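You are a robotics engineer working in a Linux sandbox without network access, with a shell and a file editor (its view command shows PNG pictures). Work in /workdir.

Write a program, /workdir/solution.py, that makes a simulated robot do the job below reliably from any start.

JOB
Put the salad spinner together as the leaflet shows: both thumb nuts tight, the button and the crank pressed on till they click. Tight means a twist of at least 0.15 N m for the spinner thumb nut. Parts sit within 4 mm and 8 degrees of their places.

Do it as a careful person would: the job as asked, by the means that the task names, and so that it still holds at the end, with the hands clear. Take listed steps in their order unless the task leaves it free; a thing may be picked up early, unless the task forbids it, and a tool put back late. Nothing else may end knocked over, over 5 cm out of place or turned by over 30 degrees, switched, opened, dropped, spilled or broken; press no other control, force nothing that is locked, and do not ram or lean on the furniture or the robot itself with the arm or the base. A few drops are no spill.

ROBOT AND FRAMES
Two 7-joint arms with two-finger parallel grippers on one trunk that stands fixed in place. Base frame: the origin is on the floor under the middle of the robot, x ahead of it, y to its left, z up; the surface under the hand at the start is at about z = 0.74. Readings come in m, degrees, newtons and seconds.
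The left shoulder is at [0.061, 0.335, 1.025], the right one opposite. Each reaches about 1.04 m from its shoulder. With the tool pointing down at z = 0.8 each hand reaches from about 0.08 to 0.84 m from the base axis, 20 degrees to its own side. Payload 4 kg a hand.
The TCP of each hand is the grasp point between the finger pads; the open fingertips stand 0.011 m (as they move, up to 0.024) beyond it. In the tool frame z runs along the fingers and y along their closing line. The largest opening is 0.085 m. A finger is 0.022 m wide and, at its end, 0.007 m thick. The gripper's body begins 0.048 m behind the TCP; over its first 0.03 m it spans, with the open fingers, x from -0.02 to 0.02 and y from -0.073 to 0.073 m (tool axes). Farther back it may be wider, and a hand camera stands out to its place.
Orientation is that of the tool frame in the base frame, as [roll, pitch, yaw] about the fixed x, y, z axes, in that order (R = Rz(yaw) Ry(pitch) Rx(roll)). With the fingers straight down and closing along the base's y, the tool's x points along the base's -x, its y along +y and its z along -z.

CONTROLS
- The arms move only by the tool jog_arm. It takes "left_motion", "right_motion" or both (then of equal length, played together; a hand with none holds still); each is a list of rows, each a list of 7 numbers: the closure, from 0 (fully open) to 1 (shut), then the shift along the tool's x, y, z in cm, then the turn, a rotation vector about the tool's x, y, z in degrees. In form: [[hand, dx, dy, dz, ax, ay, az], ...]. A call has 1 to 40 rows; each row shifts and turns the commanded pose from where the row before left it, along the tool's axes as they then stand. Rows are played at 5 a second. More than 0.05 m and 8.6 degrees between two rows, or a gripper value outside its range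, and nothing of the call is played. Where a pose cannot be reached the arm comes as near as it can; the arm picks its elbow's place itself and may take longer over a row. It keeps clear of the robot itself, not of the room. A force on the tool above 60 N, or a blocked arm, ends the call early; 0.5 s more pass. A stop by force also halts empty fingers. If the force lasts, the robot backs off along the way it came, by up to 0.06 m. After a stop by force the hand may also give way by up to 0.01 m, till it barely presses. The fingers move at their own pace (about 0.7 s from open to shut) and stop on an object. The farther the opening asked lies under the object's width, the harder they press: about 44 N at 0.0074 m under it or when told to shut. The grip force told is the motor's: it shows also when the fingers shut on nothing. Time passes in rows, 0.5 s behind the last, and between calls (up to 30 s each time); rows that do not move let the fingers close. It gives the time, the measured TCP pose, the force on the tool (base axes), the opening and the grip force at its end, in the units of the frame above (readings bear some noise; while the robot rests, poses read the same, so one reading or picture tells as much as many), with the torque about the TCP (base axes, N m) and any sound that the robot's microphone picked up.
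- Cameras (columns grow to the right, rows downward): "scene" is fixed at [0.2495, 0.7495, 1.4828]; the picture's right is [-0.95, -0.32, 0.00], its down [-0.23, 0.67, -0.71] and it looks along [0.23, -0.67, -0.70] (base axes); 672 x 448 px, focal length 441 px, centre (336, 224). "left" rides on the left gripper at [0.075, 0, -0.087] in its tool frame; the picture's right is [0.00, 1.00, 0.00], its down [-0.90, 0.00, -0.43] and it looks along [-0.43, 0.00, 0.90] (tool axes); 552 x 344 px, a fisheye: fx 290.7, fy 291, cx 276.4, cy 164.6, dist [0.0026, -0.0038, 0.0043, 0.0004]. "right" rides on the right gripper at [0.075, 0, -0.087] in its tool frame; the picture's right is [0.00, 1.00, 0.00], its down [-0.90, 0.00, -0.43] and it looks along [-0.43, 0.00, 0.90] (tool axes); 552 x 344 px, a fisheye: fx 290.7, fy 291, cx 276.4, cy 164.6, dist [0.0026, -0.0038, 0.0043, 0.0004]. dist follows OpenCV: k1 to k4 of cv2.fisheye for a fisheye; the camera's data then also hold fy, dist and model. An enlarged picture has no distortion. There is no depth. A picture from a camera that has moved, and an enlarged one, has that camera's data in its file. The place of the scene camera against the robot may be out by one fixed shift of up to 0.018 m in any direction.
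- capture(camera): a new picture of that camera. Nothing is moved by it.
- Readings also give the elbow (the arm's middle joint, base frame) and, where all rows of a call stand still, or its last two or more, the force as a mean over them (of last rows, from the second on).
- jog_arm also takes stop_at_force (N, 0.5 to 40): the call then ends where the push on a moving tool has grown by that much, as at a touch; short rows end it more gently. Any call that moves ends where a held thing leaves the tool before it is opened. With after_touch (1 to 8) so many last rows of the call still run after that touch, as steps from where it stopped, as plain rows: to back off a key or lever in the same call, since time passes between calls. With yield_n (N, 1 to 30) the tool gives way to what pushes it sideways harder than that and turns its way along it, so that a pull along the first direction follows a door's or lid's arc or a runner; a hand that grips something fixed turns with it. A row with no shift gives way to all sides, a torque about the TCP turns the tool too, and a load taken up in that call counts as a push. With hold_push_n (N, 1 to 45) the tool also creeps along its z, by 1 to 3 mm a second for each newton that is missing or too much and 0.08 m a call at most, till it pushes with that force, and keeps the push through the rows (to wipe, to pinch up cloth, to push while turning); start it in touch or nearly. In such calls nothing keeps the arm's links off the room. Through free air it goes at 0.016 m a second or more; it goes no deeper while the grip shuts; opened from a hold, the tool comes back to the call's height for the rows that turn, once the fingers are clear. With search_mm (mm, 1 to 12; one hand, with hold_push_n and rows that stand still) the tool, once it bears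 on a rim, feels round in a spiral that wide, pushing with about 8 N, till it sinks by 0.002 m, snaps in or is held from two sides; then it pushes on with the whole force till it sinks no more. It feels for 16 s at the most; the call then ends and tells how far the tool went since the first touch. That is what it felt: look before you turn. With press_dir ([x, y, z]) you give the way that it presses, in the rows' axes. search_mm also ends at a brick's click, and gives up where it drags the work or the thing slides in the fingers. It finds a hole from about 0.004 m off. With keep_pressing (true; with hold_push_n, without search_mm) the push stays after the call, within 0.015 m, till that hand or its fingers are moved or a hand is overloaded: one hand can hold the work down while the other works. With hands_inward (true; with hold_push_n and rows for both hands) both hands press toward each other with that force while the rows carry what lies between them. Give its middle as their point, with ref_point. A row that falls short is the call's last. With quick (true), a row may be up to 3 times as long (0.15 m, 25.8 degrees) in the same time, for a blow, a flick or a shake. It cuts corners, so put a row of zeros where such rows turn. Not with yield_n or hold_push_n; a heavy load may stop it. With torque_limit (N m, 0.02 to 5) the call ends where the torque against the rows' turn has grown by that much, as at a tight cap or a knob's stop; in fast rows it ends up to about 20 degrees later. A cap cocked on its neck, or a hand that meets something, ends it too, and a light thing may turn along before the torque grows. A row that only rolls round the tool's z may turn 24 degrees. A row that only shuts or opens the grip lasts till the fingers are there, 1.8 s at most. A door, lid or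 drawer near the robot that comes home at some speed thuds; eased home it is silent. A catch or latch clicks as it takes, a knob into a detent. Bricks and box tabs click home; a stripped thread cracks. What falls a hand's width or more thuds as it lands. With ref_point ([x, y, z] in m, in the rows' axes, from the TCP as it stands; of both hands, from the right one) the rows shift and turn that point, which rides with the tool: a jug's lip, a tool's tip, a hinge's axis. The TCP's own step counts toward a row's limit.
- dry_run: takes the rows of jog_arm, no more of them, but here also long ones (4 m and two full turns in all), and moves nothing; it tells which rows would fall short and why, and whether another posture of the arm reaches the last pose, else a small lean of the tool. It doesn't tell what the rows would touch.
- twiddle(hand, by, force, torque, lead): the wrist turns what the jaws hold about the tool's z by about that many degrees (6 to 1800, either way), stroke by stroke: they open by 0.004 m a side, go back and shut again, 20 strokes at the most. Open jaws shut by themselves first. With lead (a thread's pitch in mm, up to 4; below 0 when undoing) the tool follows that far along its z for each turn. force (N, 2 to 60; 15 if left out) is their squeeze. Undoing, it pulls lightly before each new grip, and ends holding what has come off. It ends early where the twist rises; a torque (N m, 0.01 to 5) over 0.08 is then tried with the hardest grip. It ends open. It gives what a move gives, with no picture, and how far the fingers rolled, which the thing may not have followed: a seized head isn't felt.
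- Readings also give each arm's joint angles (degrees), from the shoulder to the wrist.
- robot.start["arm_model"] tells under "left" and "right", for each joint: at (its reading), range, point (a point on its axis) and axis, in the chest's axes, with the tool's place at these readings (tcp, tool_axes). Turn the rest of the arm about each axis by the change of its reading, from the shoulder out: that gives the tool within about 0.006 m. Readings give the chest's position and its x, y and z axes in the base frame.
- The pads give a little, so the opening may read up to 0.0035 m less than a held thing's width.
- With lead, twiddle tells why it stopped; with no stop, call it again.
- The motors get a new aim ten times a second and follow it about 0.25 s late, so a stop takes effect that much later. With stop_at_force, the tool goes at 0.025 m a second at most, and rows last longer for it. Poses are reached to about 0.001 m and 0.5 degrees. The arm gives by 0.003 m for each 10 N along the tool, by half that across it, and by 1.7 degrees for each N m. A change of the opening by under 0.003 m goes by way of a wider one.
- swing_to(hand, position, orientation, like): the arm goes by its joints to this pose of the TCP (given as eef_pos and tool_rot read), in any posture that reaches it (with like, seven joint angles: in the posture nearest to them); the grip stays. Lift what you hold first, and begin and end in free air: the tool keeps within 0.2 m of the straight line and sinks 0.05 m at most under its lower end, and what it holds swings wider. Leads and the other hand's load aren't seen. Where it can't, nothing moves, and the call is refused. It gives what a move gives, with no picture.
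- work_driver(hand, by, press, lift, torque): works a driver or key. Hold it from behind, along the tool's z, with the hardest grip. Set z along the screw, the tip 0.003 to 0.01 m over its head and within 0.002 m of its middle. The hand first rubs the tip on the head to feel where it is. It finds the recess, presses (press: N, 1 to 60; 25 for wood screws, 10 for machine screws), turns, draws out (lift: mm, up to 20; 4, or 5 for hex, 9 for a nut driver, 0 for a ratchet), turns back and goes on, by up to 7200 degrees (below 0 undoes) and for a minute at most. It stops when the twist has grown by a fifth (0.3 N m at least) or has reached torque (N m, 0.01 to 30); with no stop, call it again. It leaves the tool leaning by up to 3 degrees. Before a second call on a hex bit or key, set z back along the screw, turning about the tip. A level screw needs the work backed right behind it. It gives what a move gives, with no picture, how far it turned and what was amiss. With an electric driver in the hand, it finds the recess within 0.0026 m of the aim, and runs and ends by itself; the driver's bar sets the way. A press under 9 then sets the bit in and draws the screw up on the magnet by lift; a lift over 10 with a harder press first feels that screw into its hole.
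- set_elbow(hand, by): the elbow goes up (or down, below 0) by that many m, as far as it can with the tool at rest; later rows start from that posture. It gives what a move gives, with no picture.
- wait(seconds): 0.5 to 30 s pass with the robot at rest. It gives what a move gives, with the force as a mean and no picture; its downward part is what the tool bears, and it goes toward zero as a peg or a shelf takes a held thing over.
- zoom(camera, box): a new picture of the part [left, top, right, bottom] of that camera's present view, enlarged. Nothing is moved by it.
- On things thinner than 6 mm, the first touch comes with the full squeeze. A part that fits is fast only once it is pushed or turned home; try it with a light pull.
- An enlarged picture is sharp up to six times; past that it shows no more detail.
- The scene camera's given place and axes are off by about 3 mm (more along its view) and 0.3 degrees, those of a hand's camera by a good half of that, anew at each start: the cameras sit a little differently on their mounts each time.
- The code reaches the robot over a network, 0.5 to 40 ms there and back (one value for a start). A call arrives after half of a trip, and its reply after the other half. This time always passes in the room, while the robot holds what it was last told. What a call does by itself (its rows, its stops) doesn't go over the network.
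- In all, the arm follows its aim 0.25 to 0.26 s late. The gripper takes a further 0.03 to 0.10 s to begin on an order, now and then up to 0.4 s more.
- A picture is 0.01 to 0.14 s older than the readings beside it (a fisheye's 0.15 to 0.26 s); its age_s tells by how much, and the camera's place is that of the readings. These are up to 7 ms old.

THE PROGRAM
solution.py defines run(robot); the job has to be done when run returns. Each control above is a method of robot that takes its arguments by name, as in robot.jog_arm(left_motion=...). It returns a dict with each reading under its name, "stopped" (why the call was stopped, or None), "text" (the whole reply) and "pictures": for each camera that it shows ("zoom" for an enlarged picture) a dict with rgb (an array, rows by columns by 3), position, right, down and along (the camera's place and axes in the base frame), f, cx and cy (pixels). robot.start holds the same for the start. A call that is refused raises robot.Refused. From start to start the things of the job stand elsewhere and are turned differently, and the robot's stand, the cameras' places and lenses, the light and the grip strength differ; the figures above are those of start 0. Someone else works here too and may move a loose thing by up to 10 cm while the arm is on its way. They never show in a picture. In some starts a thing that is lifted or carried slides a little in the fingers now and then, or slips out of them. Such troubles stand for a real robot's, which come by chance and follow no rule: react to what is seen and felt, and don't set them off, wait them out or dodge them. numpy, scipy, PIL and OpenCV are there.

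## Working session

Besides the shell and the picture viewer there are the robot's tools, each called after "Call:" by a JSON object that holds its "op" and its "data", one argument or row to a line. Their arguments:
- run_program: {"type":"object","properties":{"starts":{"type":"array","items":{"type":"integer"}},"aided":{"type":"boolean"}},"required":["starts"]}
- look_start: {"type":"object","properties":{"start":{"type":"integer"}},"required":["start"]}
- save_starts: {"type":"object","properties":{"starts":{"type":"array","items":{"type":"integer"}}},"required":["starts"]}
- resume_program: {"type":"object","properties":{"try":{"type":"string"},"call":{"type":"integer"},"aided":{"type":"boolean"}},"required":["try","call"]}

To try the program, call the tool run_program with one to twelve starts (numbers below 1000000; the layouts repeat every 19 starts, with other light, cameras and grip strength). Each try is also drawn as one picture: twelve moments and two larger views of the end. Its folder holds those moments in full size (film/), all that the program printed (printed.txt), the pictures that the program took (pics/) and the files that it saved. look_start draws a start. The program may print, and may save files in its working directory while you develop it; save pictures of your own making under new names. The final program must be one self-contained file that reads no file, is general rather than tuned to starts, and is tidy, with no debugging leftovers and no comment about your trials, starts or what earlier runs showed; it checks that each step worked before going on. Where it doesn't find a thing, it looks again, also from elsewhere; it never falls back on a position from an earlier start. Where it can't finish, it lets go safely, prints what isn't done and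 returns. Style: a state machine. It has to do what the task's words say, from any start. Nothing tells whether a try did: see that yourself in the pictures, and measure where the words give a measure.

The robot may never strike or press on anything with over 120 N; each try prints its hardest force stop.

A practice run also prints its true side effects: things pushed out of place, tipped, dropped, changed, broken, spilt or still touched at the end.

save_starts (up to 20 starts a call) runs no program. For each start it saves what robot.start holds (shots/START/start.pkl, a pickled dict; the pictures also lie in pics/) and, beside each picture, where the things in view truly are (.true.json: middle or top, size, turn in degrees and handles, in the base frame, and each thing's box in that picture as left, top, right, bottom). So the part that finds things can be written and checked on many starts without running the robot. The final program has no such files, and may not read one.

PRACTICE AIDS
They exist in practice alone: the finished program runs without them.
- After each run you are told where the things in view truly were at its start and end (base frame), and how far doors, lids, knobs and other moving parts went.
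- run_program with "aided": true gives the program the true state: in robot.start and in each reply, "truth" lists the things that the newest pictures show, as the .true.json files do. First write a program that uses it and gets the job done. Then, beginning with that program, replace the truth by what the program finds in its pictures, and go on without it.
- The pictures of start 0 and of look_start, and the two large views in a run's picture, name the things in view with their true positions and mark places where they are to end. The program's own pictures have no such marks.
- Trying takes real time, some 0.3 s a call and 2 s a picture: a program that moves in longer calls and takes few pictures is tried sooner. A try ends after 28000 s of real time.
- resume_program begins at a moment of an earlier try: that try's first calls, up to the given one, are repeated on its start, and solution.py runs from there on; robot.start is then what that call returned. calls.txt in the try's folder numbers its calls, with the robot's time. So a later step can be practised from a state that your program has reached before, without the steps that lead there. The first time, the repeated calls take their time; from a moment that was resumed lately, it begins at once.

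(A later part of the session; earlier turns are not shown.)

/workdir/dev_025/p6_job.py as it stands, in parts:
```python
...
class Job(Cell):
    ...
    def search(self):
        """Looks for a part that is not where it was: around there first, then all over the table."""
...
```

```bash
cd /workdir/dev; cat p6_job.py
```

```text
# ---------------------------------------------------------------- the job

LID_YAW = -90
LOOKING_HEIGHT = 1.04
SWEEP = {'left': (0.38, 0.13), 'right': (-0.34, -0.1)}
PECKS = np.vstack([np.zeros((2, 3)), circle(1.3 * MM, 0, count=6), circle(2.6 * MM, 0, count=10)])
PITCH = 1 * MM
STROKE = 168
TIGHT = (0.24, 0.24, 0.215, 0.19, 0.17, 0.155)  # N m; the margin shrinks from stroke to stroke where a weak grip slips
TROUBLES_PER_STEP = 16
STATES_PER_STEP = 160


class Cell:
    """The two arms and what is known of the table, with the moves and looks that the job is made of.

    held is the pose of the part in the working hand's frame (None with empty fingers), gripped that pose as the
    fingers closed, and clearness how well the camera made the part out then.
    """

    def __init__(self, robot):
        self.left, self.right = self.arms = Arm(robot, 'left'), Arm(robot, 'right')
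        self.arm = self.left
        self.bowl, self.parts, self.boards = Thing(BOWL), [Thing(step.shape) for step in STEPS], []
        self.done = 0
        self.spinner = self.seat = None
        self.grasp = self.held = self.gripped = self.clearness = None

    @property
    def step(self):
        return STEPS[self.done]

    @property
    def part(self):
        return self.parts[self.done]

    @property
    def room(self):
        """How far to the right, and how far ahead, the hand may go: a little beyond what it is working with."""
        near = [thing for thing in [self.bowl] + self.parts[self.done:self.done + 1] if thing.T is not None]
        P = np.vstack([[0.5, -0.35, TABLE]] + [apply(thing.T, thing.shape.corners) for thing in near + self.boards])
        right = P[:, 1].min() - 0.08
        if len(self.boards) > 2:
            right = max(right, min(apply(board.T, BOARD.corners)[:, 1].min() for board in self.boards) - 0.2)
        return right, P[:, 0].max() + 0.02

    def obstacles(self, without=None):
        return Obstacles([thing for thing in [self.bowl] + self.parts + self.boards if thing is not without], *self.room)

    def place_spinner(self, T):
        self.spinner = self.bowl.T = T
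        for step, part in zip(STEPS[:self.done], self.parts):
            part.T = step.pose(T)

    # moving about

    def travel(self, arm, T):
        """Takes a hand to a pose, over whatever stands in the way; the last bit down is felt for."""
        loaded = arm is self.arm and self.held is not None
        obstacles = self.obstacles(self.part if loaded else None)
        gap = round(arm.gap, 2)
        points = hand_skin(gap, gap)[0][::3]
        if loaded:
            points = np.vstack([points, apply(self.held, self.part.shape.corners)])
        way = arm.way_to(T)
        lowest = [P[2, 3] + obstacles.lift(apply(P, points)) for P in way]
        way = [shifted(P, UP * max(0, max(lowest[max(k - 1, 0):k + 2]) - P[2, 3])) for k, P in enumerate(way)]
        if way[0][2, 3] > arm.aim[2, 3] + MM:
            arm.move(way[0])
        arm.cross([P for A, B in zip([arm.aim] + way[1:], way[1:]) for P in straight(A, B, 0.046)])
        if way[-1][2, 3] > T[2, 3] + MM:
            arm.move(T, 0.005, stop_at_force=7)

    def park(self, arm):
        y = SWEEP[arm.side][0] if self.spinner is None else self.spinner[1, 3] + 0.36 * arm.outward
        T = looking_pose(0.44, y, 1.06)
        if np.abs(arm.T - T).max() > 0.03:
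            self.travel(arm, T)

    def employ(self, arm):
        """Lets an arm take over. Each has its own small errors, so it has to look at the spinner for itself."""
        self.park(self.right if arm is self.left else self.left)
        if arm is not self.arm:
            self.arm, self.seat = arm, None

    def arm_for(self, P):
        offside = P[1] - self.spinner[1, 3]
        return self.arm if abs(offside) < 0.03 else self.left if offside > 0 else self.right

    def let_go(self, arm, gap):
        """Opens the fingers a little and draws them out; upward, where the arm cannot go back."""
        arm.set_gap(gap)
        try:
            arm.move(backed(arm.aim, 0.035), 0.012)
        except OutOfReach:
            arm.move(shifted(arm.aim, UP * 0.035), 0.012)

    # looking

    def look_from(self, T, targets=((None, 0),)):
        """Views of (point, size) targets from a pose, or from as near it as the hand gets; by default one whole view."""
        with contextlib.suppress(OutOfReach):
            self.travel(self.arm, T)
        if self.arm.closure:
            self.arm.set_gap(Arm.OPEN)
        return [self.arm.look(P, size) for P, size in targets]

    def look_from_two_sides(self, P, size, targets, in_the_way):
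        """For each target, a pair of views."""
        pair = vantage_pair(self.arm, P, size, Obstacles(in_the_way, *self.room), LOOKING_HEIGHT)
        return [list(views) for views in zip(*(self.look_from(T, targets) for T in pair))]

    def sweep(self, arm, ahead=0.0):
        """Whole views of one arm's half of the table."""
        self.employ(arm)
        outer, inner = SWEEP[arm.side]
        rows = [(0.36, 0), (0.48, 3), (0.61, 15)]
        stations = [(x, outer, lean) for x, lean in rows] + [(x, inner, lean) for x, lean in rows[::-1]]
        return [self.look_from(looking_pose(x + ahead, y, 1.06, lean))[0] for x, y, lean in stations]

    def calibrate(self, views):
        """Calibrates the working arm's camera on the disc or the lid, and corrects some earlier views of it."""
        arm = self.arm
        found = [Thing(shape, T) for shape in (DISC, LID) for _, T in sightings(shape, views, lambda P: False)[:1]]
        found = [thing for thing in found if span(thing.centre, arm.shoulder) < 0.68]
        for thing in sorted(found, key=lambda thing: span(thing.centre, arm.shoulder))[:1]:
            P, close = thing.centre, []
            for winding, leans, easy in ((115, (20, 8, 0), 1.5), (180, (-8, -2, 4), 9), (245, (20, 8, 0), 1.5)):
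                yaw = heading(P - arm.shoulder) + winding
                poses = [aimed(arm, looking_pose(0, 0, 1.03, lean, yaw), P, (arm.lens['cx'], 115)) for lean in leans]
                close += self.look_from(min(poses, key=lambda T: max(arm.effort(T), easy)), [(P, 0.22)])
            correction = calibration(thing.shape, thing.T, close)
            if correction is not None:
                arm.correction = correction
        for view in views:
            view.T = view.told @ arm.correction

    def map_boards(self, views):
        """The two boards under the parts, and the pegs that stand on one of them."""
        poses = [refine(BOARD, T, views, (6, 4, 3, 2), slack((5, 5, 1), (0.01, 0.01, 2)))
                 for score, T in spots_by_edges(BOARD, views, TABLE, 2) if score > 0.25]
        self.boards = [Thing(BOARD, T) for T in poses]
        turned = [T @ frame(about(UP, yaw)) for T in poses for yaw in (0, 180)]
        if turned:
            self.boards.append(Thing(PEGS, max(turned, key=lambda T: agreement(PEGS, T, views, 1.0)[0])))

    def leads(self, shape, views, known, top=TABLE + 0.06):
        """Likely poses of a shape in some whole views, best first, away from the things that are known."""
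        def taken(P):
            aloft = P[2] > TABLE + 0.06 and shape.small and span(P, self.spinner[:, 3]) > 0.09
            return aloft or any(thing.stands_for(shape, P) for thing in known)

        def worth(pair):
            """The pictures on the leaflet look like parts; they lie beyond the boards."""
            return pair[0] - 3 * max(0.0, shape.centre(pair[1])[0] - far)

        far = max([apply(board.T, BOARD.corners)[:, 0].max() for board in self.boards[:2]], default=0.7) + 0.04
        found = [pair for pair in sightings(shape, views, taken, top) if not taken(shape.centre(pair[1]))]
        return [T for _, T in sorted(found, key=worth, reverse=True)]

    def examine(self, thing):
        """Measures a loose thing, and any small ones close by it. Tells whether it is where it was thought to be."""
        later = self.parts[self.done + 1:]
        things = [thing] + [other for other in later if other.T is not None and not other.measured
                            and other.shape.small and span(other.centre, thing.centre) < 0.07]
        targets = [(each.centre, each.shape.size * (1.6 if each.shape.small else 1.15)) for each in things]
        mistaken = []
        for each, views in zip(things, self.look_from_two_sides(*targets[0], targets, self.obstacles(thing).things)):
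            quality, T = measure(each.shape, each.T, views)
            rival, S = measure(LOOKALIKES[each.shape], each.T, views) if each.shape in LOOKALIKES else (0, None)
            each.measured = quality > max(rival, 0.54 if each.shape.small else 0.42)
            if each.measured:
                each.T = T
            elif rival > 0.62:
                mistaken.append((each, Thing(LOOKALIKES[each.shape], S)))
        for each, seen in mistaken:
            self.sort_out(each, seen)
        for other in later:
            if thing.measured and not other.measured and other.stands_for(thing.shape, thing.centre):
                other.T = None
        return thing.measured

    def sort_out(self, part, seen):
        """A lookalike was seen where a part was thought to be. If it was thought to be elsewhere, they trade places."""
        twins = [other for other in self.parts[self.done:] if other.shape is seen.shape]
        if not part.measured and not any(other.stands_for(seen.shape, seen.centre) for other in twins):
            for other in [other for other in twins if not other.measured][:1]:
                part.T, other.T, other.measured = other.T, seen.T, True

    def view_spinner(self):
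        P = self.spinner[:3, 3] + UP * (0.11 if self.done > 2 else 0.065)
        return self.look_from_two_sides(P, 0.22, [(P, 0.22)], [])[0]

    def spinner_model(self, views, count):
        """The shape that the spinner is measured by after so many steps, and its height; tells the views what hides it."""
        screens = [Thing(step.shape, step.pose(self.spinner)) for step in STEPS[:count]]
        shapes = [thing.shape for thing in screens]
        if self.held is not None:
            screens.append(Thing(self.part.shape, self.arm.T @ self.held))
        for view in views:
            view.screens = screens
        shape = COVERED_LID if COVER in shapes else BARE_LID if LID in shapes else BOWL
        return shape, UP * (0 if shape is BOWL else LID_HEIGHT * MM)

    def gauge_spinner(self, views, count):
        """Measures where the spinner stands, taking it to have so many parts. Tells whether the views bear that out."""
        shape, rise = self.spinner_model(views, count)
        prior, reaches = slack((5, 5, 1), (0.01, 0.01, 5)), (2.5, 2, 1.3, 0.8, 0.5)
        spread = np.vstack([np.zeros(3), circle(4 * MM, 0, count=6), circle(8 * MM, 0, count=10)])
        quality, T = best_fit(shape, [shifted(self.spinner, rise + by) for by in spread], views, prior, reaches)
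        if not shape.round:
            turned = sorted((T @ frame(about(UP, a)) for a in range(-60, 61, 2)),
                            key=lambda S: -agreement(shape, S, views, 0.8)[0])
            quality, T = best_fit(shape, [T] + turned[:3], views, prior, reaches)
        if quality > 0.45:
            self.place_spinner(shifted(T, -rise))
            self.spinner_model(views, count)
        return quality > 0.45

    def relocate_spinner(self):
        """Looks for the spinner around its last place; gives close views of it, or none."""
        before, lidded = self.spinner, any(step.shape is LID for step in STEPS[:self.done])
        P = before[:3, 3] + UP * 0.1
        views = self.look_from_two_sides(P, 0.25, [(None, 0)], [])[0]
        for _, T in sightings(LID if lidded else BOWL, views, lambda Q: span(P, Q) > 0.15, TABLE + 0.125)[:2]:
            self.place_spinner(frame(before[:3, :3], np.r_[T[:2, 3], before[2, 3]]))
            views = self.view_spinner()
            if self.gauge_spinner(views, self.done):
                return views
        self.place_spinner(before)
        return []

    def gauge_seat(self, views):
        """Works out where the next part goes, allowing for the play of what it goes on."""
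        self.seat = self.step.pose(self.spinner)
        if self.step.onto and views:
            shape, place = self.step.onto
            T, top = self.spinner @ frame(p=np.array(place) * MM), UP * shape.height
            quality, S = best_fit(shape, [T], views, slack((1, 1, 0.4), (0.8, 0.8, 0.01)), (1.5, 1, 0.7, 0.5))
            if quality > 0.4:
                self.seat = shifted(self.seat, (apply(S, top) - apply(T, top)) * [1, 1, 0])

    def fit_held(self):
        """A view of the held part, and the quality and pose of a fit that takes it to sit as it was gripped."""
        arm, shape = self.arm, self.part.shape
        arm.rest()
        T = arm.T @ self.gripped
        views = [arm.look(shape.centre(T) if shape.small else arm.pads, shape.size * 1.5)]
        prior = slack((1, 0.3, 0.6), (0.5, 1.5, 1.5), arm.T[:3, :3])
        return views, *best_fit(shape, [T], views, prior, (1.5, 1, 0.7, 0.5))

    def gauge_held(self):
        """Measures how the part sits in the fingers. Tells whether it has slid.

        No slide is sought for the basket, whose rim is easily mixed up with that of the bowl behind it.
        """
        arm, shape = self.arm, self.part.shape
        views, quality, T = self.fit_held()
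        self.held = inv(arm.T) @ T
        if quality > self.clearness - 0.12 or shape is BASKET:
            return False
        axes, before, handle = arm.T[:3, :3], arm.T @ self.gripped, self.grasp.handle

        def after_slide(start):
            fit, S = best_fit(shape, [start], views, slack((1, 0.3, 1), (0.5, 3, 1.5), axes))
            way = np.linalg.norm(apply(S @ inv(before), arm.pads) - arm.pads) / MM
            return fit - 0.02 * np.hypot(way, angle(S[:3, 2], before[:3, 2]) / 2), fit, S

        slides = [moved(before, arm.pads, np.r_[axes @ [x, 0, z] * MM, axes[:, 1] * np.radians(pitch)])
                  for x, z, pitch in itertools.product((0, -2.5, 2.5), (0, -2.5, 2.5, 5, 8), (0, -5, 5))]
        if not (shape.round or handle.flat):
            slides += [before @ around(handle, turn) @ inv(around(handle, 0)) for turn in range(-20, 21, 2)]
        worth, fit, T = max(map(after_slide, slides), key=lambda found: found[0])
        if worth > quality + 0.04:
            self.held = self.gripped = inv(arm.T) @ T
            self.clearness = fit
        return worth > quality + 0.04

    def keep_hold(self):
        """Raises Trouble where the part has left the fingers."""
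        if abs(self.arm.gap - self.grasp.width) > 0.004:
            self.part.T, self.part.measured, self.held = self.arm.T @ self.held, False, None
            raise Trouble(f'the {self.part.shape.name} slipped out of the fingers')


class Job(Cell):
    """The state machine. Each state is a method that returns the next one, or None at the end."""

    def __init__(self, robot):
< truncated lines 292-380 >
...searches])]
            known = [self.bowl] + self.parts[:self.done] + [other for other in self.parts[self.done + 1:]
                                                            if other.measured or self.searches < 2
                                                            or other.shape is part.shape]
            known += self.rejected * (self.searches > 0)
            self.untried = self.leads(part.shape, views, known, TABLE + 0.16)[:3]
            self.searches += 1
        if not self.untried:
            return self.search
        part.T = self.untried.pop(0)
        return self.prepare

    def take(self):
        """Has a last close look at the part, closes the fingers on it and lifts it."""
        arm, part, grasp = self.arm, self.part, self.grasp
        arm.open_with_next_move(grasp.gap)
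        self.travel(arm, backed(part.T @ grasp.hand, 0.035))
        target = part.centre if part.shape.small else apply(part.T, np.r_[grasp.handle.at, grasp.handle.high] * MM)
        views = [arm.look(target, part.shape.size * 1.5)]
        quality, T = best_fit(part.shape, [part.T], views, slack((1, 1, 0.5), (1.5, 1.5, 1.5)), (1.5, 1, 0.7, 0.5))
        if upside_down(part.shape, T, views):
            part.T = part.shape.flipped(T)
            raise Trouble(f'the {part.shape.name} lies the other way round')
        if quality > 0.3:
            part.T = T
        elif len(self.troubles) < 2:
            part.measured = False
            raise Trouble(f'the {part.shape.name} is no longer where it was')
        hand = part.T @ grasp.hand
        part.failed.append(hand[:3, :3])
        if arm.feel(backed(hand, 0.02), step=0.005) or arm.feel(hand, step=0.002):
            if (hand - arm.T)[:3, 3] @ hand[:3, 2] > 0.0025:
                raise Trouble(f'the fingers met something on their way to the {part.shape.name}')
            arm.move(backed(arm.aim, MM))
        arm.set_gap(0)
        if grasp.handle is None:
            grasp = self.grasp = grasp._replace(width=max(round(arm.gap, 3), 0.008))
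        if abs(arm.gap - grasp.width) > 0.003:
            raise Trouble(f'the fingers did not close well on the {part.shape.name}')
        part.failed.pop()
        self.held = self.gripped = grasp.centred(inv(arm.T) @ part.T)
        self.clearness = self.fit_held()[1]
        arm.move(shifted(arm.aim, UP * 0.016), 0.004)
        self.keep_hold()
        return self.carry if self.attitude is None else self.put_down

    def put_down(self):
        """Sets the held part on a free spot, in an attitude from which it can be taken well."""
        arm, shape, hand = self.arm, self.part.shape, inv(self.held)
        spots = [(3, np.r_[self.part.centre[:2], max(shape.lowest(self.part.T), TABLE)])]
        grid = np.array(list(itertools.product(range(-105, 106, 30), range(-105, 106, 30), [8]))) * MM
        spots += [(8 * span(P, arm.T[:, 3]), P) for board in self.boards[:2] for P in apply(board.T, grid)]
        spots = [(cost + 60 * max(0.0, abs(span(P, arm.shoulder) - 0.47) - 0.1), P) for cost, P in spots]
        R = resting_attitudes(self.part, hand[:3, 1])[0][1] if self.attitude is None else self.attitude
        T = plan_putting_down(arm, shape, hand, self.grasp.width, R, spots, self.obstacles(self.part),
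                              heading(self.step.pose(self.spinner)[:, 0]))
        if T is None:
            T = self.part.T
            self.part.failed.append((T @ hand)[:3, :3])
        self.travel(arm, shifted(T @ hand, UP * 0.018))
        self.keep_hold()
        arm.feel(shifted(T @ hand, UP * -0.008), 4)
        self.keep_hold()
        self.part.T, self.held = arm.T @ self.held, None
        self.part.moves += 1
        self.let_go(arm, self.grasp.release)
        return self.prepare

    def hover(self):
        """The hand's pose with the held part a little above its seat."""
        hand = inv(self.held)
        obstacles = self.obstacles(self.part)
        seat = plan_seating(self.arm, self.part.shape, hand, self.grasp.width, self.seat, obstacles)[1]
        if seat is None:
            raise Trouble(f'the {self.part.shape.name} sits badly in the fingers')
        return shifted(seat @ hand, UP * (self.step.entry + 18) * MM)

    def carry(self):
        self.travel(self.arm, self.hover())
        self.keep_hold()
        return self.fit

    def take_aim(self):
        """From above the seat, measures the part in the fingers and, where it leaves the sight free, the seat."""
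        arm, shape = self.arm, self.part.shape
        self.keep_hold()
        if self.gauge_held():
            self.travel(arm, self.hover())
            self.gauge_held()
        if shape.small:
            views = [arm.look(self.seat[:3, 3] + UP * self.step.entry * MM, 0.15)]
            model, rise = self.spinner_model(views, self.done)
            quality, T = best_fit(model, [shifted(self.spinner, rise)], views, slack((1.5, 1.5, 0.3), (0.01, 0.01, 1)))
            if quality > 0.4:
                self.place_spinner(shifted(T, -rise))
                self.gauge_seat(views)
            elif quality < 0.25 and model is not BOWL:
                raise Trouble('the spinner is no longer where it was')

    def fit(self):
        """Lowers the part into its seat by touch; where it stands on something, tries again a little aside."""
        arm, step = self.arm, self.step
        legs = ((step.entry + 9, 3), (step.entry + 3, 2), (step.rest - 5, 1))
        for attempt, aside in enumerate(PECKS):
            if attempt in (0, 1, 8):
                self.take_aim()
            turn = swing((arm.aim @ self.held)[:3, 2], UP) @ (arm.aim @ self.held)[:3, :3]
            seat = frame(turn if step.shape.round else self.seat[:3, :3], self.seat[:3, 3] + aside)
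            goal = seat @ inv(self.held)
            arm.move(frame(goal[:3, :3], np.r_[goal[:2, 3], max(arm.aim[2, 3], goal[2, 3] + legs[1][0] * MM)]), 0.004)
            met = any(arm.feel(shifted(goal, UP * height * MM), step=pace * MM) for height, pace in legs
                      if goal[2, 3] + height * MM < arm.aim[2, 3] - MM)
            if step.shape in (IDLER, CRANK_GEAR):
                self.mesh(goal)
            self.keep_hold()
            above = (arm.T[2, 3] - goal[2, 3]) / MM
            if not met and not arm.feel(shifted(arm.aim, UP * -0.012)):
                raise Trouble(f'the {step.shape.name} met nothing where its seat should be')
            if above < step.rest + 3.2:
                self.part.T, self.held = arm.T @ self.held, None
                self.let_go(arm, self.grasp.release)
                return self.check
            rise = step.entry + (18 if attempt + 1 in (1, 8) else 3)
            arm.move(shifted(arm.aim, UP * max(rise - above, 3) * MM), 0.004)
            if above > step.entry + 8:
                break
        raise Trouble(f'the {step.shape.name} does not go into its place')

    def mesh(self, goal):
        """Where the held gear stands on the teeth of its neighbour, turns it to and fro till it sinks."""
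        for twist in (4, -4, 8, -8):
            above = (self.arm.T - goal)[2, 3]
            if 0.004 < above < 0.01:
                turned = goal @ self.held @ frame(about(UP, twist)) @ inv(self.held)
                self.arm.move(shifted(turned, UP * (above + 0.002)))
                self.arm.feel(shifted(turned, UP * -0.005))

    def check(self):
        """Looks whether the part sits in its place, and goes on to what is left to do."""
        step, part = self.step, self.part
        views = self.view_spinner()
        before = self.spinner
        if not (self.gauge_spinner(views, self.done + 1) and self.sits(views)):
            self.place_spinner(before)
            self.seat, part.measured = None, False
            if self.gauge_spinner(views, self.done):
                self.gauge_seat(views)
            return self.prepare
        self.fast |= step.finish == 'press' and self.left.snaps + self.right.snaps > self.snaps
        if step.finish and not self.fast:
            return self.screw if step.finish == 'screw' else self.press
        self.done += 1
        self.place_spinner(self.spinner)
        self.begin_step()
        if self.done == len(STEPS):
            return self.finish
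        self.gauge_seat(views)
        return self.prepare

    def sits(self, views):
        step, shape = self.step, self.step.shape
        seat = step.pose(self.spinner)
        starts = [shifted(seat, UP * height * MM) for height in {0, step.rest}]
        quality, T = best_fit(shape, starts, views, slack((1.5, 1.5, 3), (3, 3, 5)))
        high = (T - seat)[2, 3] / MM - (0 if self.fast else step.rest)
        if quality > 0.35 and span(T[:, 3], seat[:, 3]) < 0.003 and high < 3 and tilt(T) < 5:
            self.part.T = T
            return True
        return False

    def press(self):
        """Presses the part home with the shut fingertips."""
        arm, shape = self.arm, self.part.shape
        top = apply(self.part.T, UP * shape.bodies[0].high)
        poses = [frame(tool_down(yaw), top + UP * reach_of_tips(0)) for yaw in range(0, 360, 15)]
        obstacles = self.obstacles()
        T = min(poses, key=lambda T: arm.effort(T) + obstacles.cost(shifted(T, UP * 0.005), 0, 0, HOPELESS))
        arm.open_with_next_move(0)
        self.travel(arm, shifted(T, UP * 0.02))
        arm.feel(shifted(T, UP * 0.004), step=0.003)
        snaps = arm.snaps
        for force in (16, 28):
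            if not self.fast:
                arm.feel(shifted(T, UP * -0.016), force)
                self.fast = arm.snaps > snaps
        arm.move(shifted(arm.aim, UP * 0.035), 0.012)
        if not self.fast:
            raise Trouble(f'the {shape.name} did not click')
        return self.check

    def hold_cover(self):
        """The right hand holds the cover by its end, from the side, so that the spinner cannot turn."""
        arm, R = self.right, self.spinner[:3, :3]
        z, y = R @ [-np.sin(np.radians(60)), 0, -0.5], R[:, 1]
        y = y * -np.sign(np.cross(y, z)[2])
        hand = backed(frame(np.c_[np.cross(y, z), y, z], apply(self.spinner, np.array([62, 0, 123]) * MM)), 0.02)
        arm.open_with_next_move(0.068)
        self.travel(arm, backed(hand, 0.045))
        if arm.feel(backed(hand, 0.02), step=0.005) or arm.feel(hand, step=0.003):
            raise Trouble('the right hand met something on its way to the cover')
        arm.set_gap(0)
        if abs(arm.gap - COVER.handles[0].width * MM) > 0.003:
            raise Trouble('the right hand did not get hold of the cover')

    def screw(self):
        """The left hand runs the nut down stroke by stroke and tightens it, while the right one holds the spinner."""
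        self.employ(self.left)
        arm, nut, gap = self.left, self.part, 0.031

        def hand():
            P = nut.T[:3, 3] + UP * (NUT.handles[0].tips * MM + reach_of_tips(0.025))
            return frame(tool_down(heading(P - arm.shoulder) + 262), P)

        arm.open_with_next_move(gap + 0.004)
        self.travel(arm, backed(hand(), 0.035))
        self.hold_cover()
        quality, T = best_fit(NUT, [shifted(levelled(NUT, nut.T), by) for by in PECKS[1:]], [arm.look(nut.centre, 0.05)],
                              slack((3, 3, 0.4), (0.01, 0.01, 0.01)))
        if quality < 0.3:
            raise Trouble('the thumb nut was not found on its stud')
        nut.T = T
        if arm.feel(backed(hand(), 0.015), step=0.004) or arm.feel(hand(), step=0.002):
            raise Trouble('the fingers met something on their way to the thumb nut')
        seat = self.step.pose(self.spinner)
        snug, snug_strokes = (nut.T - seat)[2, 3] < 1.5 * PITCH, 0
        for _ in range(24):
            start = arm.aim
            snug = self.stroke(snug, TIGHT[min(snug_strokes, len(TIGHT) - 1)])
            if self.fast:
                break
            snug_strokes += snug
            turned = np.degrees(rotvec(start[:3, :3].T @ arm.aim[:3, :3]))[2]
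            nut.T = shifted(nut.T, -UP * min(PITCH * turned / 360, (nut.T - seat)[2, 3] + PITCH))
            arm.open_with_next_move(gap)
            arm.follow([arm.aim] + arm.rolls(-turned, 21) + [hand()])
        self.let_go(arm, gap)
        self.let_go(self.right, 0.068)
        self.park(self.right)
        if not self.fast:
            raise Trouble('the thumb nut does not get tight')
        return self.check

    def stroke(self, snug, tight):
        """Grips the nut and turns it on by a stroke at most: quickly while it runs free, in small steps once it is
        snug, and no further than tight. Tells whether it is snug."""
        arm, start, felt = self.left, self.left.aim, []

        def to_go():
            return STROKE - np.degrees(rotvec(start[:3, :3].T @ arm.aim[:3, :3]))[2]

        arm.open_with_next_move(0)
        poses = [start]
        while not self.fast and to_go() > 3:
            if snug:
                arm.play(poses + arm.rolls(6 if len(felt) > 3 and np.mean(felt[-4:]) < 0.11 else 2, 6, PITCH))
                felt.append(arm.torque)
                if arm.torque > tight:
                    arm.rest()
                    self.fast = arm.torque > tight
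                snug = len(felt) < 6 or np.mean(felt[-6:]) > 0.045
            else:
                snug, felt = arm.play(poses + arm.rolls(to_go(), 21, PITCH), torque_limit=0.12), []
            if abs(arm.gap - NUT.handles[0].width * MM) > 0.003:
                raise Trouble('the fingers did not close well on the thumb nut')
            poses = []
        return snug

    def recover(self):
        """After a trouble: gets the hands free, and looks how far the step has come."""
        self.seat = None
        if self.held is not None:
            self.keep_hold()
            return self.put_down
        self.free_hands()
        if self.spinner is None or self.done == len(STEPS):
            return self.finish if self.done else self.survey
        near = self.part.T is not None and span(self.part.centre, self.spinner[:, 3]) < 0.1
        return self.check if near else self.prepare

    def free_hands(self):
        for arm in self.arms:
            if arm.T[2, 3] < 0.96:
                self.let_go(arm, arm.gap + 0.008 * (arm.closure == 1))
            if arm is not self.arm:
                self.park(arm)

    def finish(self):
        for arm in self.arms:
            self.park(arm)
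        print('The salad spinner is put together.')

    def give_up(self):
        """Lets go safely and tells what is not done."""
        for move in [self.put_down] * (self.held is not None) + [self.free_hands, lambda: self.park(self.arm)]:
            try:
                move()
            except (Trouble, self.refusal):
                self.held = None
        print('Stopped:', '; '.join(dict.fromkeys(self.troubles)) or 'the part does not stay in its place')
        print('Not done:', ', '.join(step.shape.name for step in STEPS[self.done:]) or 'parking the hands')


def run(robot):
    Job(robot).run()
```

```bash
cd /workdir/runs; nproc; for d in 00* 01[0-8]* 02[234]*; do echo $d $(date -r $d +%H:%M) $(wc -l < $d/calls.txt); done 2>/dev/null | column -c 200; cd ../dev; sed -n 290,382p p6_job.py
```

```text
2

    def __init__(self, robot):
        super().__init__(robot)
        self.refusal, self.attitude = robot.Refused, None
        self.begin_step()

    def begin_step(self):
        self.troubles, self.states = [], 0
        self.searches, self.untried, self.rejected = 0, [], []
        self.fast, self.snaps = False, self.left.snaps + self.right.snaps

    def run(self):
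        state = self.survey
        while state:
            self.states += 1
            if len(self.troubles) > TROUBLES_PER_STEP or self.states > STATES_PER_STEP:
                state = self.give_up
            try:
                state = state()
            except (Trouble, self.refusal) as trouble:
                self.troubles.append(str(trouble))
                state = self.recover

    def survey(self):
        """Looks over the table, calibrates the cameras and notes where everything is."""
        views = []
        for arm in (self.right, self.left):
            arm.mend_posture()
        for arm in (self.right, self.left):
            own = self.sweep(arm, -0.03 * (len(self.troubles) % 3))
            self.calibrate(own)
            views += own
        self.map_boards(views)
        bowls = sightings(BOWL, views, lambda P: False)
        if not bowls:
            raise Trouble('the bowl was not found')
        self.place_spinner(frame(about(UP, LID_YAW), bowls[0][1][:3, 3]))
        for part in self.parts:
            part.T = next(iter(self.leads(part.shape, views, [self.bowl] + self.parts)), None)
        return self.prepare

    def prepare(self):
        """Picks the arm for the next part, and lets it measure the part's seat."""
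        if self.part.T is None:
            return self.search
        self.employ(self.arm_for(self.part.centre))
        if self.seat is None:
            views = self.view_spinner()
            if not self.gauge_spinner(views, self.done):
                views = self.relocate_spinner()
            self.gauge_seat(views)
        return self.find

    def find(self):
        """Measures the part where it was last seen, and decides how to take it."""
        lead = self.part.T
        if not self.examine(self.part):
            self.rejected.append(Thing(self.part.shape, lead))
            return self.search if self.part.T is lead else self.prepare
        self.searches, self.untried, self.rejected = 0, [], []
        obstacles = self.obstacles(self.part)
        self.grasp, self.attitude = plan_fitting(self.arm, self.part, self.seat, obstacles), None
        if self.grasp is None:
            plan = plan_turning(self.arm, self.part, obstacles) or plan_fetching(self.arm, self.part, obstacles)
            if plan is None:
                self.doubt_neighbours()
                raise Trouble(f'the {self.part.shape.name} cannot be reached where it is')
            self.grasp, self.attitude = plan
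        return self.take

    def doubt_neighbours(self):
        """What seems to be in the way may have been moved: it is measured anew, and forgotten if that fails again."""
        for other in self.parts[self.done + 1:]:
            if other.T is not None and other.shape.small and span(other.centre, self.part.centre) < 0.07:
                if not other.measured and len(self.troubles) > 1:
                    other.T = None
                other.measured = False

    def search(self):
        """Looks for a part that is not where it was: around there first, then all over the table."""
        part = self.part
        if not self.untried:
            if self.searches > 3:
                self.searches, self.rejected = 0, []
                raise Trouble(f'the {part.shape.name} was not found')
            if self.searches == 0 and part.T is not None:
                P = np.r_[part.centre[:2], TABLE + 0.02]
                views = self.look_from_two_sides(P, 0.2, [(None, 0)], self.obstacles(part).things)[0]
            else:
                order = sorted(self.arms, key=lambda arm: arm is not self.arm)
                views = [view for arm in order for view in self.sweep(arm, (0, 0, -0.05, 0.03)[self.searches])]
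            known = [self.bowl] + self.parts[:self.done] + [other for other in self.parts[self.done + 1:]
                                                            if other.measured or self.searches < 2bash: column: command not found
```

```bash
cd /workdir/runs; for s in 110 111; do echo == $s; grep -n -m1 'could not reach far' 025_start$s/log.txt; n=$(grep -n -m1 'could not reach far' 025_start$s/log.txt | cut -d: -f1); sed -n "$((n-9)),$((n+9))p" 025_start$s/log.txt | cut -c1-260; done; cat ../dev/p4_arm.py | sed -n 60,241p
```

```text
== 110
1395:   TROUBLE 10 put_down the right arm could not reach far enough
    best_fit[fit_held] q0.82 thumb nut c[ 420.4 -139.1  762.6] foot762.2 tilt86.8 yaw23.2 
  #1023 1273s r jog_5  [ 415.5 -124.   797. ] yaw-68.7 [-18.7  -8.3] F [1.2 1.2 0. ] Mz-0.01 gap24.9/20N j7 35 el [ 29 -18 135] 
== 10 thumb nut put_down call 1023
    plan_putting_down thumb nut c[366.1 201.3 752.9] foot745.9 tilt0.0 yaw-100.0
  #1024 1274s r jog_1  [ 416.5 -124.4  815.8] yaw-68.7 [-18.7  -8.3] F [ 0.4  0.  -0.4] Mz-0.01 gap24.9/20N j7 37 el [ 28 -19 136] 
  #1025 1276s r jog_6  [395.9 -25.1 866.4] yaw-108.0 [-20.4 -24.8] F [-0.3 -0.2  0.8] Mz0.00 gap24.9/20N j7 -18 el [ 18 -11 136] 
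  #1026 1278s r jog_5  [382.6  40.7 813. ] yaw-134.4 [-20.9 -36.4] F [0.6 0.  0.3] Mz-0.02 gap24.9/20N j7 -59 el [ 13  -2 130] 
  #1027 1280s r jog_5  [366.2 125.2 812. ] yaw-167.0 [-22.1 -50.2] F [-0.2 -0.2  0. ] Mz-0.01 gap24.9/20N j7 -94 el [  4   4 123] 
  #1028 1280s r jog_5  [360.3 152.3 811.1] yaw-178.0 [-22.8 -54.5] F [-0.8 -0.2 -0.6] Mz0.01 gap24.9/20N j7 -106 el [  3   5 119] right hand out of reach, approached as far as the arm can: row 2 (row 2: the arm would meet the other arm; short by 0.006 m and 3.
   TROUBLE 10 put_down the right arm could not reach far enough
== 10 thumb nut recover call 1028
== 10 thumb nut put_down call 1028
    plan_putting_down thumb nut c[366.1 201.3 752.9] foot745.9 tilt0.0 yaw-100.0
  #1029 1282s r jog_4  [360.1 153.2 811. ] yaw-178.2 [-22.7 -54.8] F [-0.5  0.4 -0.1] Mz-0.03 gap24.9/20N j7 -106 el [  3   5 119] right hand out of reach, approached as far as the arm can: row 1 (row 1: the arm would meet the other arm; short by 0.014 m and 6
   TROUBLE 10 put_down the right arm could not reach far enough
== 10 thumb nut recover call 1029
== 10 thumb nut put_down call 1029
    plan_putting_down thumb nut c[366.1 201.3 752.9] foot745.9 tilt0.0 yaw-100.0
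  #1030 1282s r jog_4  [360.2 153.1 810.9] yaw-178.2 [-22.7 -54.8] F [-0.5 -0.1 -0.2] Mz0.02 gap24.9/20N j7 -106 el [  3   5 119] right hand out of reach, approached as far as the arm can: row 1 (row 1: the arm would meet the other arm; short by 0.014 m and 6.
== 111
1487:   TROUBLE 12 put_down the right arm could not reach far enough
  #1161 1464s r jog_6  [ 473.8 -223.5  915.3] yaw-118.1 [-27.1 -14. ] F [ 0.8  0.4 -1.2] Mz0.01 gap20.1/24N j7 9 el [ 20 -20 140] 
  #1162 1466s r jog_6  [425.4  -5.2 928.7] yaw-154.0 [-24.9 -40.4] F [ 0.3  0.4 -0.9] Mz0.01 gap20.1/24N j7 -53 el [  4  -4 133] 
  #1163 1467s r set_ by=0.3 [425.6  -5.8 929.1] yaw-153.8 [-24.8 -40.4] F [-0.4  0.3  0.4] Mz-0.02 gap20.1/24N j7 -67 el [ 12  -8 136] right hand out of reach, approached as far as the arm can: row 1
  #1164 1469s r jog_6  [384.2 139.2 809.3] yaw-177.2 [-23.2 -57.8] F [ 0.3  0.  -0.2] Mz0.00 gap20.1/24N j7 -108 el [  3   6 119] 
  #1165 1471s r jog_4 stop=7 [384.5 141.4 792.3] yaw-177.5 [-23.  -57.9] F [-0.3  0.3 -0.5] Mz0.01 gap20.1/24N j7 -110 el [  4   6 118] 
  #1166 1475s r jog_26 stop=4 [385.4 140.4 776.5] yaw-177.5 [-23. -58.] F [ 0.2 -0.5  0.3] Mz0.03 gap20.1/24N j7 -111 el [  3   7 116] stopped in row 21 (right hand): the force on the tool changed by as much as was asked; the commanded pose now lies on the row
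  #1167 1476s r jog_1  [385.4 140.3 776.4] yaw-177.5 [-23. -58.] F [-0.2 -0.1  0. ] Mz0.00 gap28.2/0N j7 -111 el [  3   7 116] 
  #1168 1478s r jog_3  [361.2 149.  789.9] yaw-177.4 [-22.9 -58. ] F [0.6 0.2 0. ] Mz0.06 gap28.2/0N j7 -110 el [  2   6 117] right hand out of reach, approached as far as the arm can: row 3 (row 3: the arm would meet the other arm; short by 0.006 m and 0.0 de
  #1169 1478s r jog_3  [360.9 149.7 796.7] yaw-177.5 [-23.  -57.9] F [ 0.2 -0.1 -0.6] Mz0.00 gap28.2/0N j7 -109 el [  2   6 118] right hand out of reach, approached as far as the arm can: row 1 (row 1: the arm would meet the other arm; short by 0.004 m and 0.0
   TROUBLE 12 put_down the right arm could not reach far enough
== 12 crank recover call 1169
  #1170 1479s r jog_1  [361.  149.9 796.7] yaw-177.5 [-23. -58.] F [0.1 0.3 0.3] Mz-0.02 gap28.2/0N j7 -109 el [  2   6 118] 
  #1171 1480s r jog_3  [361.  149.8 796.6] yaw-177.5 [-23. -58.] F [-0.4 -0.3 -0.5] Mz-0.01 gap28.2/0N j7 -109 el [  2   6 118] right hand out of reach, approached as far as the arm can: row 1 (row 1: the arm would meet the robot's body; short by 0.012 m and 0
  #1172 1480s r jog_3  [361.  149.8 796.6] yaw-177.5 [-23. -58.] F [ 0.2 -0.5  0.1] Mz0.01 gap28.2/0N j7 -109 el [  2   6 118] right hand out of reach, approached as far as the arm can: row 1 (row 1: the arm would meet the other arm; short by 0.012 m and 0.0 d
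   TROUBLE 12 recover the right arm could not reach far enough
== 12 crank recover call 1172
  #1173 1481s r jog_1  [361.  149.8 796.7] yaw-177.5 [-23. -58.] F [0.  0.2 0.1] Mz0.00 gap28.2/0N j7 -109 el [  2   6 118] 
  #1174 1482s r jog_3  [361.  149.9 796.7] yaw-177.5 [-23. -58.] F [-0.6  0.3  0.3] Mz0.01 gap28.2/0N j7 -109 el [  2   6 118] right hand out of reach, approached as far as the arm can: row 1 (row 1: the arm would meet the other arm; short by 0.011 m and 0.0 d
  #1175 1482s r jog_3  [361.  149.8 796.6] yaw-177.5 [-23. -58.] F [-0.2 -0.2  0.5] Mz0.00 gap28.2/0N j7 -109 el [  2   6 118] right hand out of reach, approached as far as the arm can: row 1 (row 1: the arm would meet the other arm; short by 0.012 m and 0.0 d
    winding: float


class Arm:
    """An arm with its hand and camera. T is the tool's pose as read, aim the pose that it is told to keep."""
    OPEN = 0.085

    def __init__(self, robot, side):
        self.robot, self.side = robot, side
        model = robot.start['arm_model'][side]
        points, axes = np.array(model['point']), np.array(model['axis'])
        self.shoulder = points[1] @ np.array(robot.start['chest axes']) + robot.start['chest position']
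        self.outward = np.sign(self.shoulder[1])
        self.upper, self.fore = np.linalg.norm(points[3] - points[1]), np.linalg.norm(points[5] - points[3])
        self.wrist = np.linalg.norm(model['tcp'] - points[5])
        self.senses = np.sign([axes[0, 2], 1, 1, 1, axes[4] @ (points[5] - points[3]), 1, axes[6] @ model['tool_axes'][2]])
        self.snaps = 0
        self.read(robot.start)
        self.aim, self.closure, self.at_rest = self.T, 0.0, True
        self.lens = robot.start['pictures'][side]
        self.mount, self.correction = inv(self.T) @ told_place(self.lens), np.eye(4)

    def read(self, reply):
        key = self.side + '_'
        R = Rotation.from_euler('xyz', reply[key + 'tool_rot'], degrees=True).as_matrix()
        self.T, self.gap = frame(R, reply[key + 'eef_pos']), reply[key + 'finger_gap']
        self.joints, self.elbow = self.senses * reply[key + 'joint angles'], reply[key + 'elbow'] - self.shoulder
        self.torque, self.stopped = reply[key + 'moment'][2], reply.get('stopped')
        self.snaps += 'snap' in reply['text']
        return reply

    @property
    def pads(self):
        """The point between the pads, a little behind the fingertips."""
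        return backed(self.T, 0.006 - reach_of_tips(self.gap))[:3, 3]

    def posture(self, T):
        z = T[:3, 2]
        wrist = T[:3, 3] - self.wrist * z - self.shoulder
        d, hinge = np.linalg.norm(wrist), unit(np.cross(UP, wrist))
        along = (self.upper ** 2 - self.fore ** 2 + d * d) / (2 * d)
        elbow = (along * wrist + np.sqrt(max(self.upper ** 2 - along ** 2, 0)) * np.cross(wrist, hinge)) / d
        fore = unit(wrist - elbow)
        knuckle = unit(np.cross(fore, z))
        return Posture(wrist, elbow, heading(wrist), turn_between(UP, elbow, hinge), angle(elbow, fore),
                       turn_between(hinge, knuckle, fore), angle(fore, z), turn_between(T[:3, 1], knuckle, z) % 360)

    def elbow_room(self, posture):
        """How far the elbow may stand out to the side of the shoulder, where a wall may be."""
        return max(0.09, posture.wrist[1] * self.outward)

    def effort(self, T):
        """The cost of a pose: next to nothing for an easy one, about 15 at the limit of a joint."""
        p = self.posture(T)
        d, unwound = np.linalg.norm(p.wrist), (180 - p.winding) * self.outward
        strain = max(0, (0.31 - d) / 0.052, (d - self.upper - self.fore + 0.09) / 0.075, (p.bend - 90) / 22,
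                     (35 - p.bend) / 22, (unwound - 80) / 55, (-unwound - 95) / 60, (abs(p.roll) - 70) / 32,
                     (p.elbow[1] * self.outward - self.elbow_room(p) + 0.03) / 0.04)
        return 5 * strain ** 2 + 10 * strain ** 6 + 0.003 * abs(p.winding - 180)

    def way_by_lean(self, B):
        """A straight way to a pose that evenly changes the lean, and turns the way round that the last joint allows."""
        A = self.aim
        (lean_a, yaw_a), (lean_b, yaw_b) = lean_and_yaw(A[:3, :3]), lean_and_yaw(B[:3, :3])
        start, end = self.posture(A), self.posture(B)
        likely = end.winding - (180 - self.joints[6]) + wrap(end.bearing - start.bearing)
        turn = likely + wrap(yaw_b - yaw_a - likely)
        return [frame(rot(lean_a + (lean_b - lean_a) * s) @ tool_down(yaw_a + turn * s), P)
                for s, P in stages(A, B, np.hypot(turn, np.degrees(np.linalg.norm(lean_b - lean_a))))]

    def way_by_joints(self, B):
        """A straight way to a pose that turns the hand as an even move of all joints would."""
        start, end = (np.array(self.posture(T)[2:]) for T in (self.aim, B))
        start[5] = 180 - self.joints[6] + wrap(start[5] - 180 + self.joints[6])
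        return [frame(tool_attitude(*(start + (end - start) * s)), P)
                for s, P in stages(self.aim, B, np.linalg.norm(end - start))]

    def hardship(self, way):
        """By how much the hardest pose on a way is harder than its two ends."""
        efforts = [self.effort(T) for T in way]
        return max(efforts) - max(efforts[0], efforts[-1])

    def way_to(self, B):
        way, other = self.way_by_lean(B), self.way_by_joints(B)
        return way if self.hardship(way) < self.hardship(other) + 4 else other

    def play(self, poses, **options):
        """Moves through the poses. Tells whether the move was stopped on the way."""
        for first in range(0, len(poses), 40):
            rows, last = [], self.aim
            for T in poses[first:first + 40]:
                step = inv(last) @ T
                rows.append([self.closure, *map(float, np.r_[step[:3, 3] * 100, np.degrees(rotvec(step[:3, :3]))])])
                last = T
            reply = self.read(self.robot.jog_arm(**{self.side + '_motion': rows}, **options))
            self.at_rest = False
            if self.stopped or 'out of reach' in reply['text'] or np.abs(self.T - last)[:3, 3].max() > 0.01:
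                self.aim = self.T
                return True
            self.aim = last
        return False

    def follow(self, poses, **options):
        """Moves through free air, and takes up half of what the arm is off at the end."""
        if self.play(poses, **options):
            if self.stopped:
                raise Trouble(f'the {self.side} arm was stopped on its way')
            raise OutOfReach(f'the {self.side} arm could not reach far enough')
        self.aim = between(self.aim, self.T, 0.5)

    def cross(self, poses):
        """Makes a long move through free air, in stretches, since the elbow tends to wander on it."""
        for stretch in np.array_split(poses, len(poses) // 7 + 1) if poses else []:
            self.follow(stretch)
            self.mend_posture()

    def mend_posture(self):
        """Brings the elbow back up where it has strayed; high above the table, unwinds the shoulder as well."""
        p = self.posture(self.aim)
        easy = np.array([p.bearing, p.pitch, 0, p.fold, p.roll, p.bend, 180 - p.winding])
        stray = self.elbow - p.elbow
        wide = self.elbow[1] * self.outward > self.elbow_room(p) - 0.02 and stray[1] * self.outward > 0.03
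        if self.aim[2, 3] > 1.0 and np.abs(self.joints - easy)[:3].max() > 40 and abs(easy[6]) < 165:
            orientation = Rotation.from_matrix(self.aim[:3, :3]).as_euler('xyz', degrees=True)
            self.rearrange(self.robot.swing_to, position=self.aim[:3, 3].tolist(), orientation=orientation.tolist(),
                           like=(self.senses * easy).tolist())
        elif wide or np.linalg.norm(stray) > 0.11:
            # Raised all the way, an elbow that belongs right above the shoulder would wind the first joint up.
            self.rearrange(self.robot.set_elbow, by=0.3 if p.pitch > 10 else float(max(-0.7 * stray[2], 0.002)))

    def rearrange(self, control, **arguments):
        """Changes the posture by a control that leaves the tool in its place; where that is refused, it stays."""
        with contextlib.suppress(self.robot.Refused):
            self.read(control(hand=self.side, **arguments))
            self.at_rest = False
        if np.abs(self.T - self.aim)[:3, 3].max() > 0.01:
            self.aim = self.T
            raise Trouble(f'the {self.side} arm was stopped as it changed its posture')

    def move(self, T, step=0.03, **options):
        self.follow(straight(self.aim, T, step), **options)

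    def feel(self, T, force=5.0, step=MM):
        """Moves slowly toward a pose. Tells whether it met something."""
        met = self.play(straight(self.aim, T, step), stop_at_force=force)
        self.aim = between(self.aim, self.T, 0.5)
        return met

    def rolls(self, degrees, per_row, lead=0.0):
        """Poses that roll the hand about its fingers, going `lead` ahead for each turn."""
        count = int(np.ceil(abs(degrees) / per_row))
        return [self.aim @ frame(about(UP, a), UP * lead * a / 360) for a in np.linspace(0, degrees, count + 1)[1:]]

    def open_with_next_move(self, gap):
        self.closure = float(np.clip(1 - gap / self.OPEN, 0, 1))

    def set_gap(self, gap):
        self.open_with_next_move(gap)
        self.play([self.aim])

    def rest(self):
        if not self.at_rest:
            self.read(self.robot.wait(seconds=0.5))
            self.at_rest = True

    def camera(self, T):
        return Camera(self.lens, T @ self.mount @ self.correction)

    def look(self, P=None, size=0.0):
        """A view of the hand's camera: the whole of it, or enlarged to show `size` around the point P."""
        self.rest()
        if P is None:
            picture = self.robot.capture(camera=self.side)['pictures'][self.side]
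        else:
            camera = self.camera(self.T)
            extent = np.array([camera.width, camera.height])
            half = int(np.clip(size / 2 * camera.scale(P), 46, camera.height // 2 - 1))
            u, v = (int(x) for x in np.clip(camera.project(P), half, extent - half))
            picture = self.robot.zoom(camera=self.side, box=[u - half, v - half, u + half, v + half])['pictures']['zoom']
        view = View(picture, self.correction)
        view.cover(finger_blocks(self.gap), self.T)
        return view
```

```bash
cd /workdir/runs; for d in 00* 01[0-8]* 02[234]*; do echo -n "$d $(date -r $d +%H:%M) $(wc -l < $d/calls.txt) | "; done 2>/dev/null; echo; ls -l --time-style=full-iso /workdir/dev_02*/p6_job.py /workdir/dev_02* -d | cut -c30-; python3 - <<'E'
import re,glob
for d in sorted(glob.glob('02[15]_*')):
    m={'l':99,'r':99}
    for l in open(d+'/log.txt'):
        g=re.search(r's ([lr]) .* el \[\s*(-?\d+)\s+(-?\d+)\s+(-?\d+)',l)
        if g:
            y=int(g[3])*(1 if g[1]=='l' else -1); m[g[1]]=min(m[g[1]],y)
    print(d,m,end=' | ')
E
for s in 110 112 118; do echo; echo == $s; grep -n 'TROUBLE' 025_start$s/log.txt | head -8; done
```

```text
002_start0 12:31 8 | 003_start0 12:31 12 | 004_start0 12:31 92 | 005_start0 12:31 57 | 005_start19 12:31 57 | 006_start0 12:31 111 | 007_start0 12:31 88 | 008_start0 12:31 95 | 009_start0 12:31 190 | 010_start0 12:31 218 | 011_start0 12:31 252 | 012_start0 12:31 329 | 013_start11 12:31 134 | 013_start13 12:31 134 | 013_start16 12:31 134 | 013_start2 12:31 134 | 013_start3 12:31 134 | 013_start5 12:31 134 | 013_start6 12:31 134 | 013_start7 12:31 134 | 014_start0 12:31 92 | 015_start0 12:31 751 | 015_start2 12:31 1104 | 015_start3 12:31 450 | 015_start7 12:31 424 | 018_start0 12:32 164 | 018_start12 12:32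 330 | 018_start2 12:32 179 | 022_start108 16:07 325 | 023_start101 16:49 210 | 024_start102 17:04 487 | 
6 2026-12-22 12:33:40.767703229 +0000 /workdir/dev_020
9 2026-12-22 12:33:40.767703229 +0000 /workdir/dev_020/p6_job.py
6 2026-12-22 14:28:38.916001336 +0000 /workdir/dev_021
0 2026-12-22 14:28:38.916001336 +0000 /workdir/dev_021/p6_job.py
6 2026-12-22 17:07:14.358305215 +0000 /workdir/dev_025
7 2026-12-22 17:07:14.357653335 +0000 /workdir/dev_025/p6_job.py
021_start100 {'l': 0, 'r': 8} | 021_start101 {'l': -1, 'r': 14} | 021_start102 {'l': -4, 'r': 14} | 021_start103 {'l': 0, 'r': 19} | 021_start104 {'l': -1, 'r': 12} | 021_start105 {'l': 0, 'r': 14} | 021_start106 {'l': -4, 'r': 11} | 021_start107 {'l': -2, 'r': 10} | 021_start108 {'l': -1, 'r': 9} | 021_start109 {'l': -1, 'r': 15} | 021_start3 {'l': 2, 'r': 10} | 021_start30 {'l': -3, 'r': 13} | 025_start110 {'l': 1, 'r': -5} | 025_start111 {'l': -1, 'r': -7} | 025_start112 {'l': 11, 'r': 8} | 025_start113 {'l': 1, 'r': 7} | 025_start114 {'l': -1, 'r': 12} | 025_start115 {'l': 2, 'r': 14} | 025_start116 {'l': 3, 'r': 8} | 025_start117 {'l': 1, 'r': 3} | 025_start118 {'l': 1, 'r': 12} | 025_start119 {'l': -2, 'r': 8} | 025_start120 {'l': 0, 'r': 13} | 025_start121 {'l': -3, 'r': 20} | 
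== 110
696:   TROUBLE 9 fit the spinner is no longer where it was
762:   TROUBLE 9 fit the thumb nut does not go into its place
804:   TROUBLE 9 take the fingers did not close well on the thumb nut
1242:   TROUBLE 10 take the thumb nut is no longer where it was
1278:   TROUBLE 10 take the thumb nut is no longer where it was
1308:   TROUBLE 10 find the thumb nut cannot be reached where it is
1395:   TROUBLE 10 put_down the right arm could not reach far enough
1400:   TROUBLE 10 put_down the right arm could not reach far enough

== 112
748:   TROUBLE 9 fit the spinner is no longer where it was
754:   TROUBLE 9 put_down the left arm was stopped on its way
759:   TROUBLE 9 put_down the left arm was stopped on its way
761:   TROUBLE 9 recover the thumb nut slipped out of the fingers
870:   TROUBLE 9 fit the spinner is no longer where it was
876:   TROUBLE 9 put_down the left arm was stopped on its way
1177:   TROUBLE 9 search the thumb nut was not found
1442:   TROUBLE 9 search the thumb nut was not found

== 118
980:   TROUBLE 10 fit the thumb nut does not go into its place
1171:   TROUBLE 10 screw the thumb nut does not get tight
1263:   TROUBLE 10 screw the thumb nut does not get tight
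1355:   TROUBLE 10 screw the thumb nut does not get tight
1447:   TROUBLE 10 screw the thumb nut does not get tight
1539:   TROUBLE 10 screw the thumb nut does not get tight
1631:   TROUBLE 10 screw the thumb nut does not get tight
1723:   TROUBLE 10 screw the thumb nut does not get tight
```

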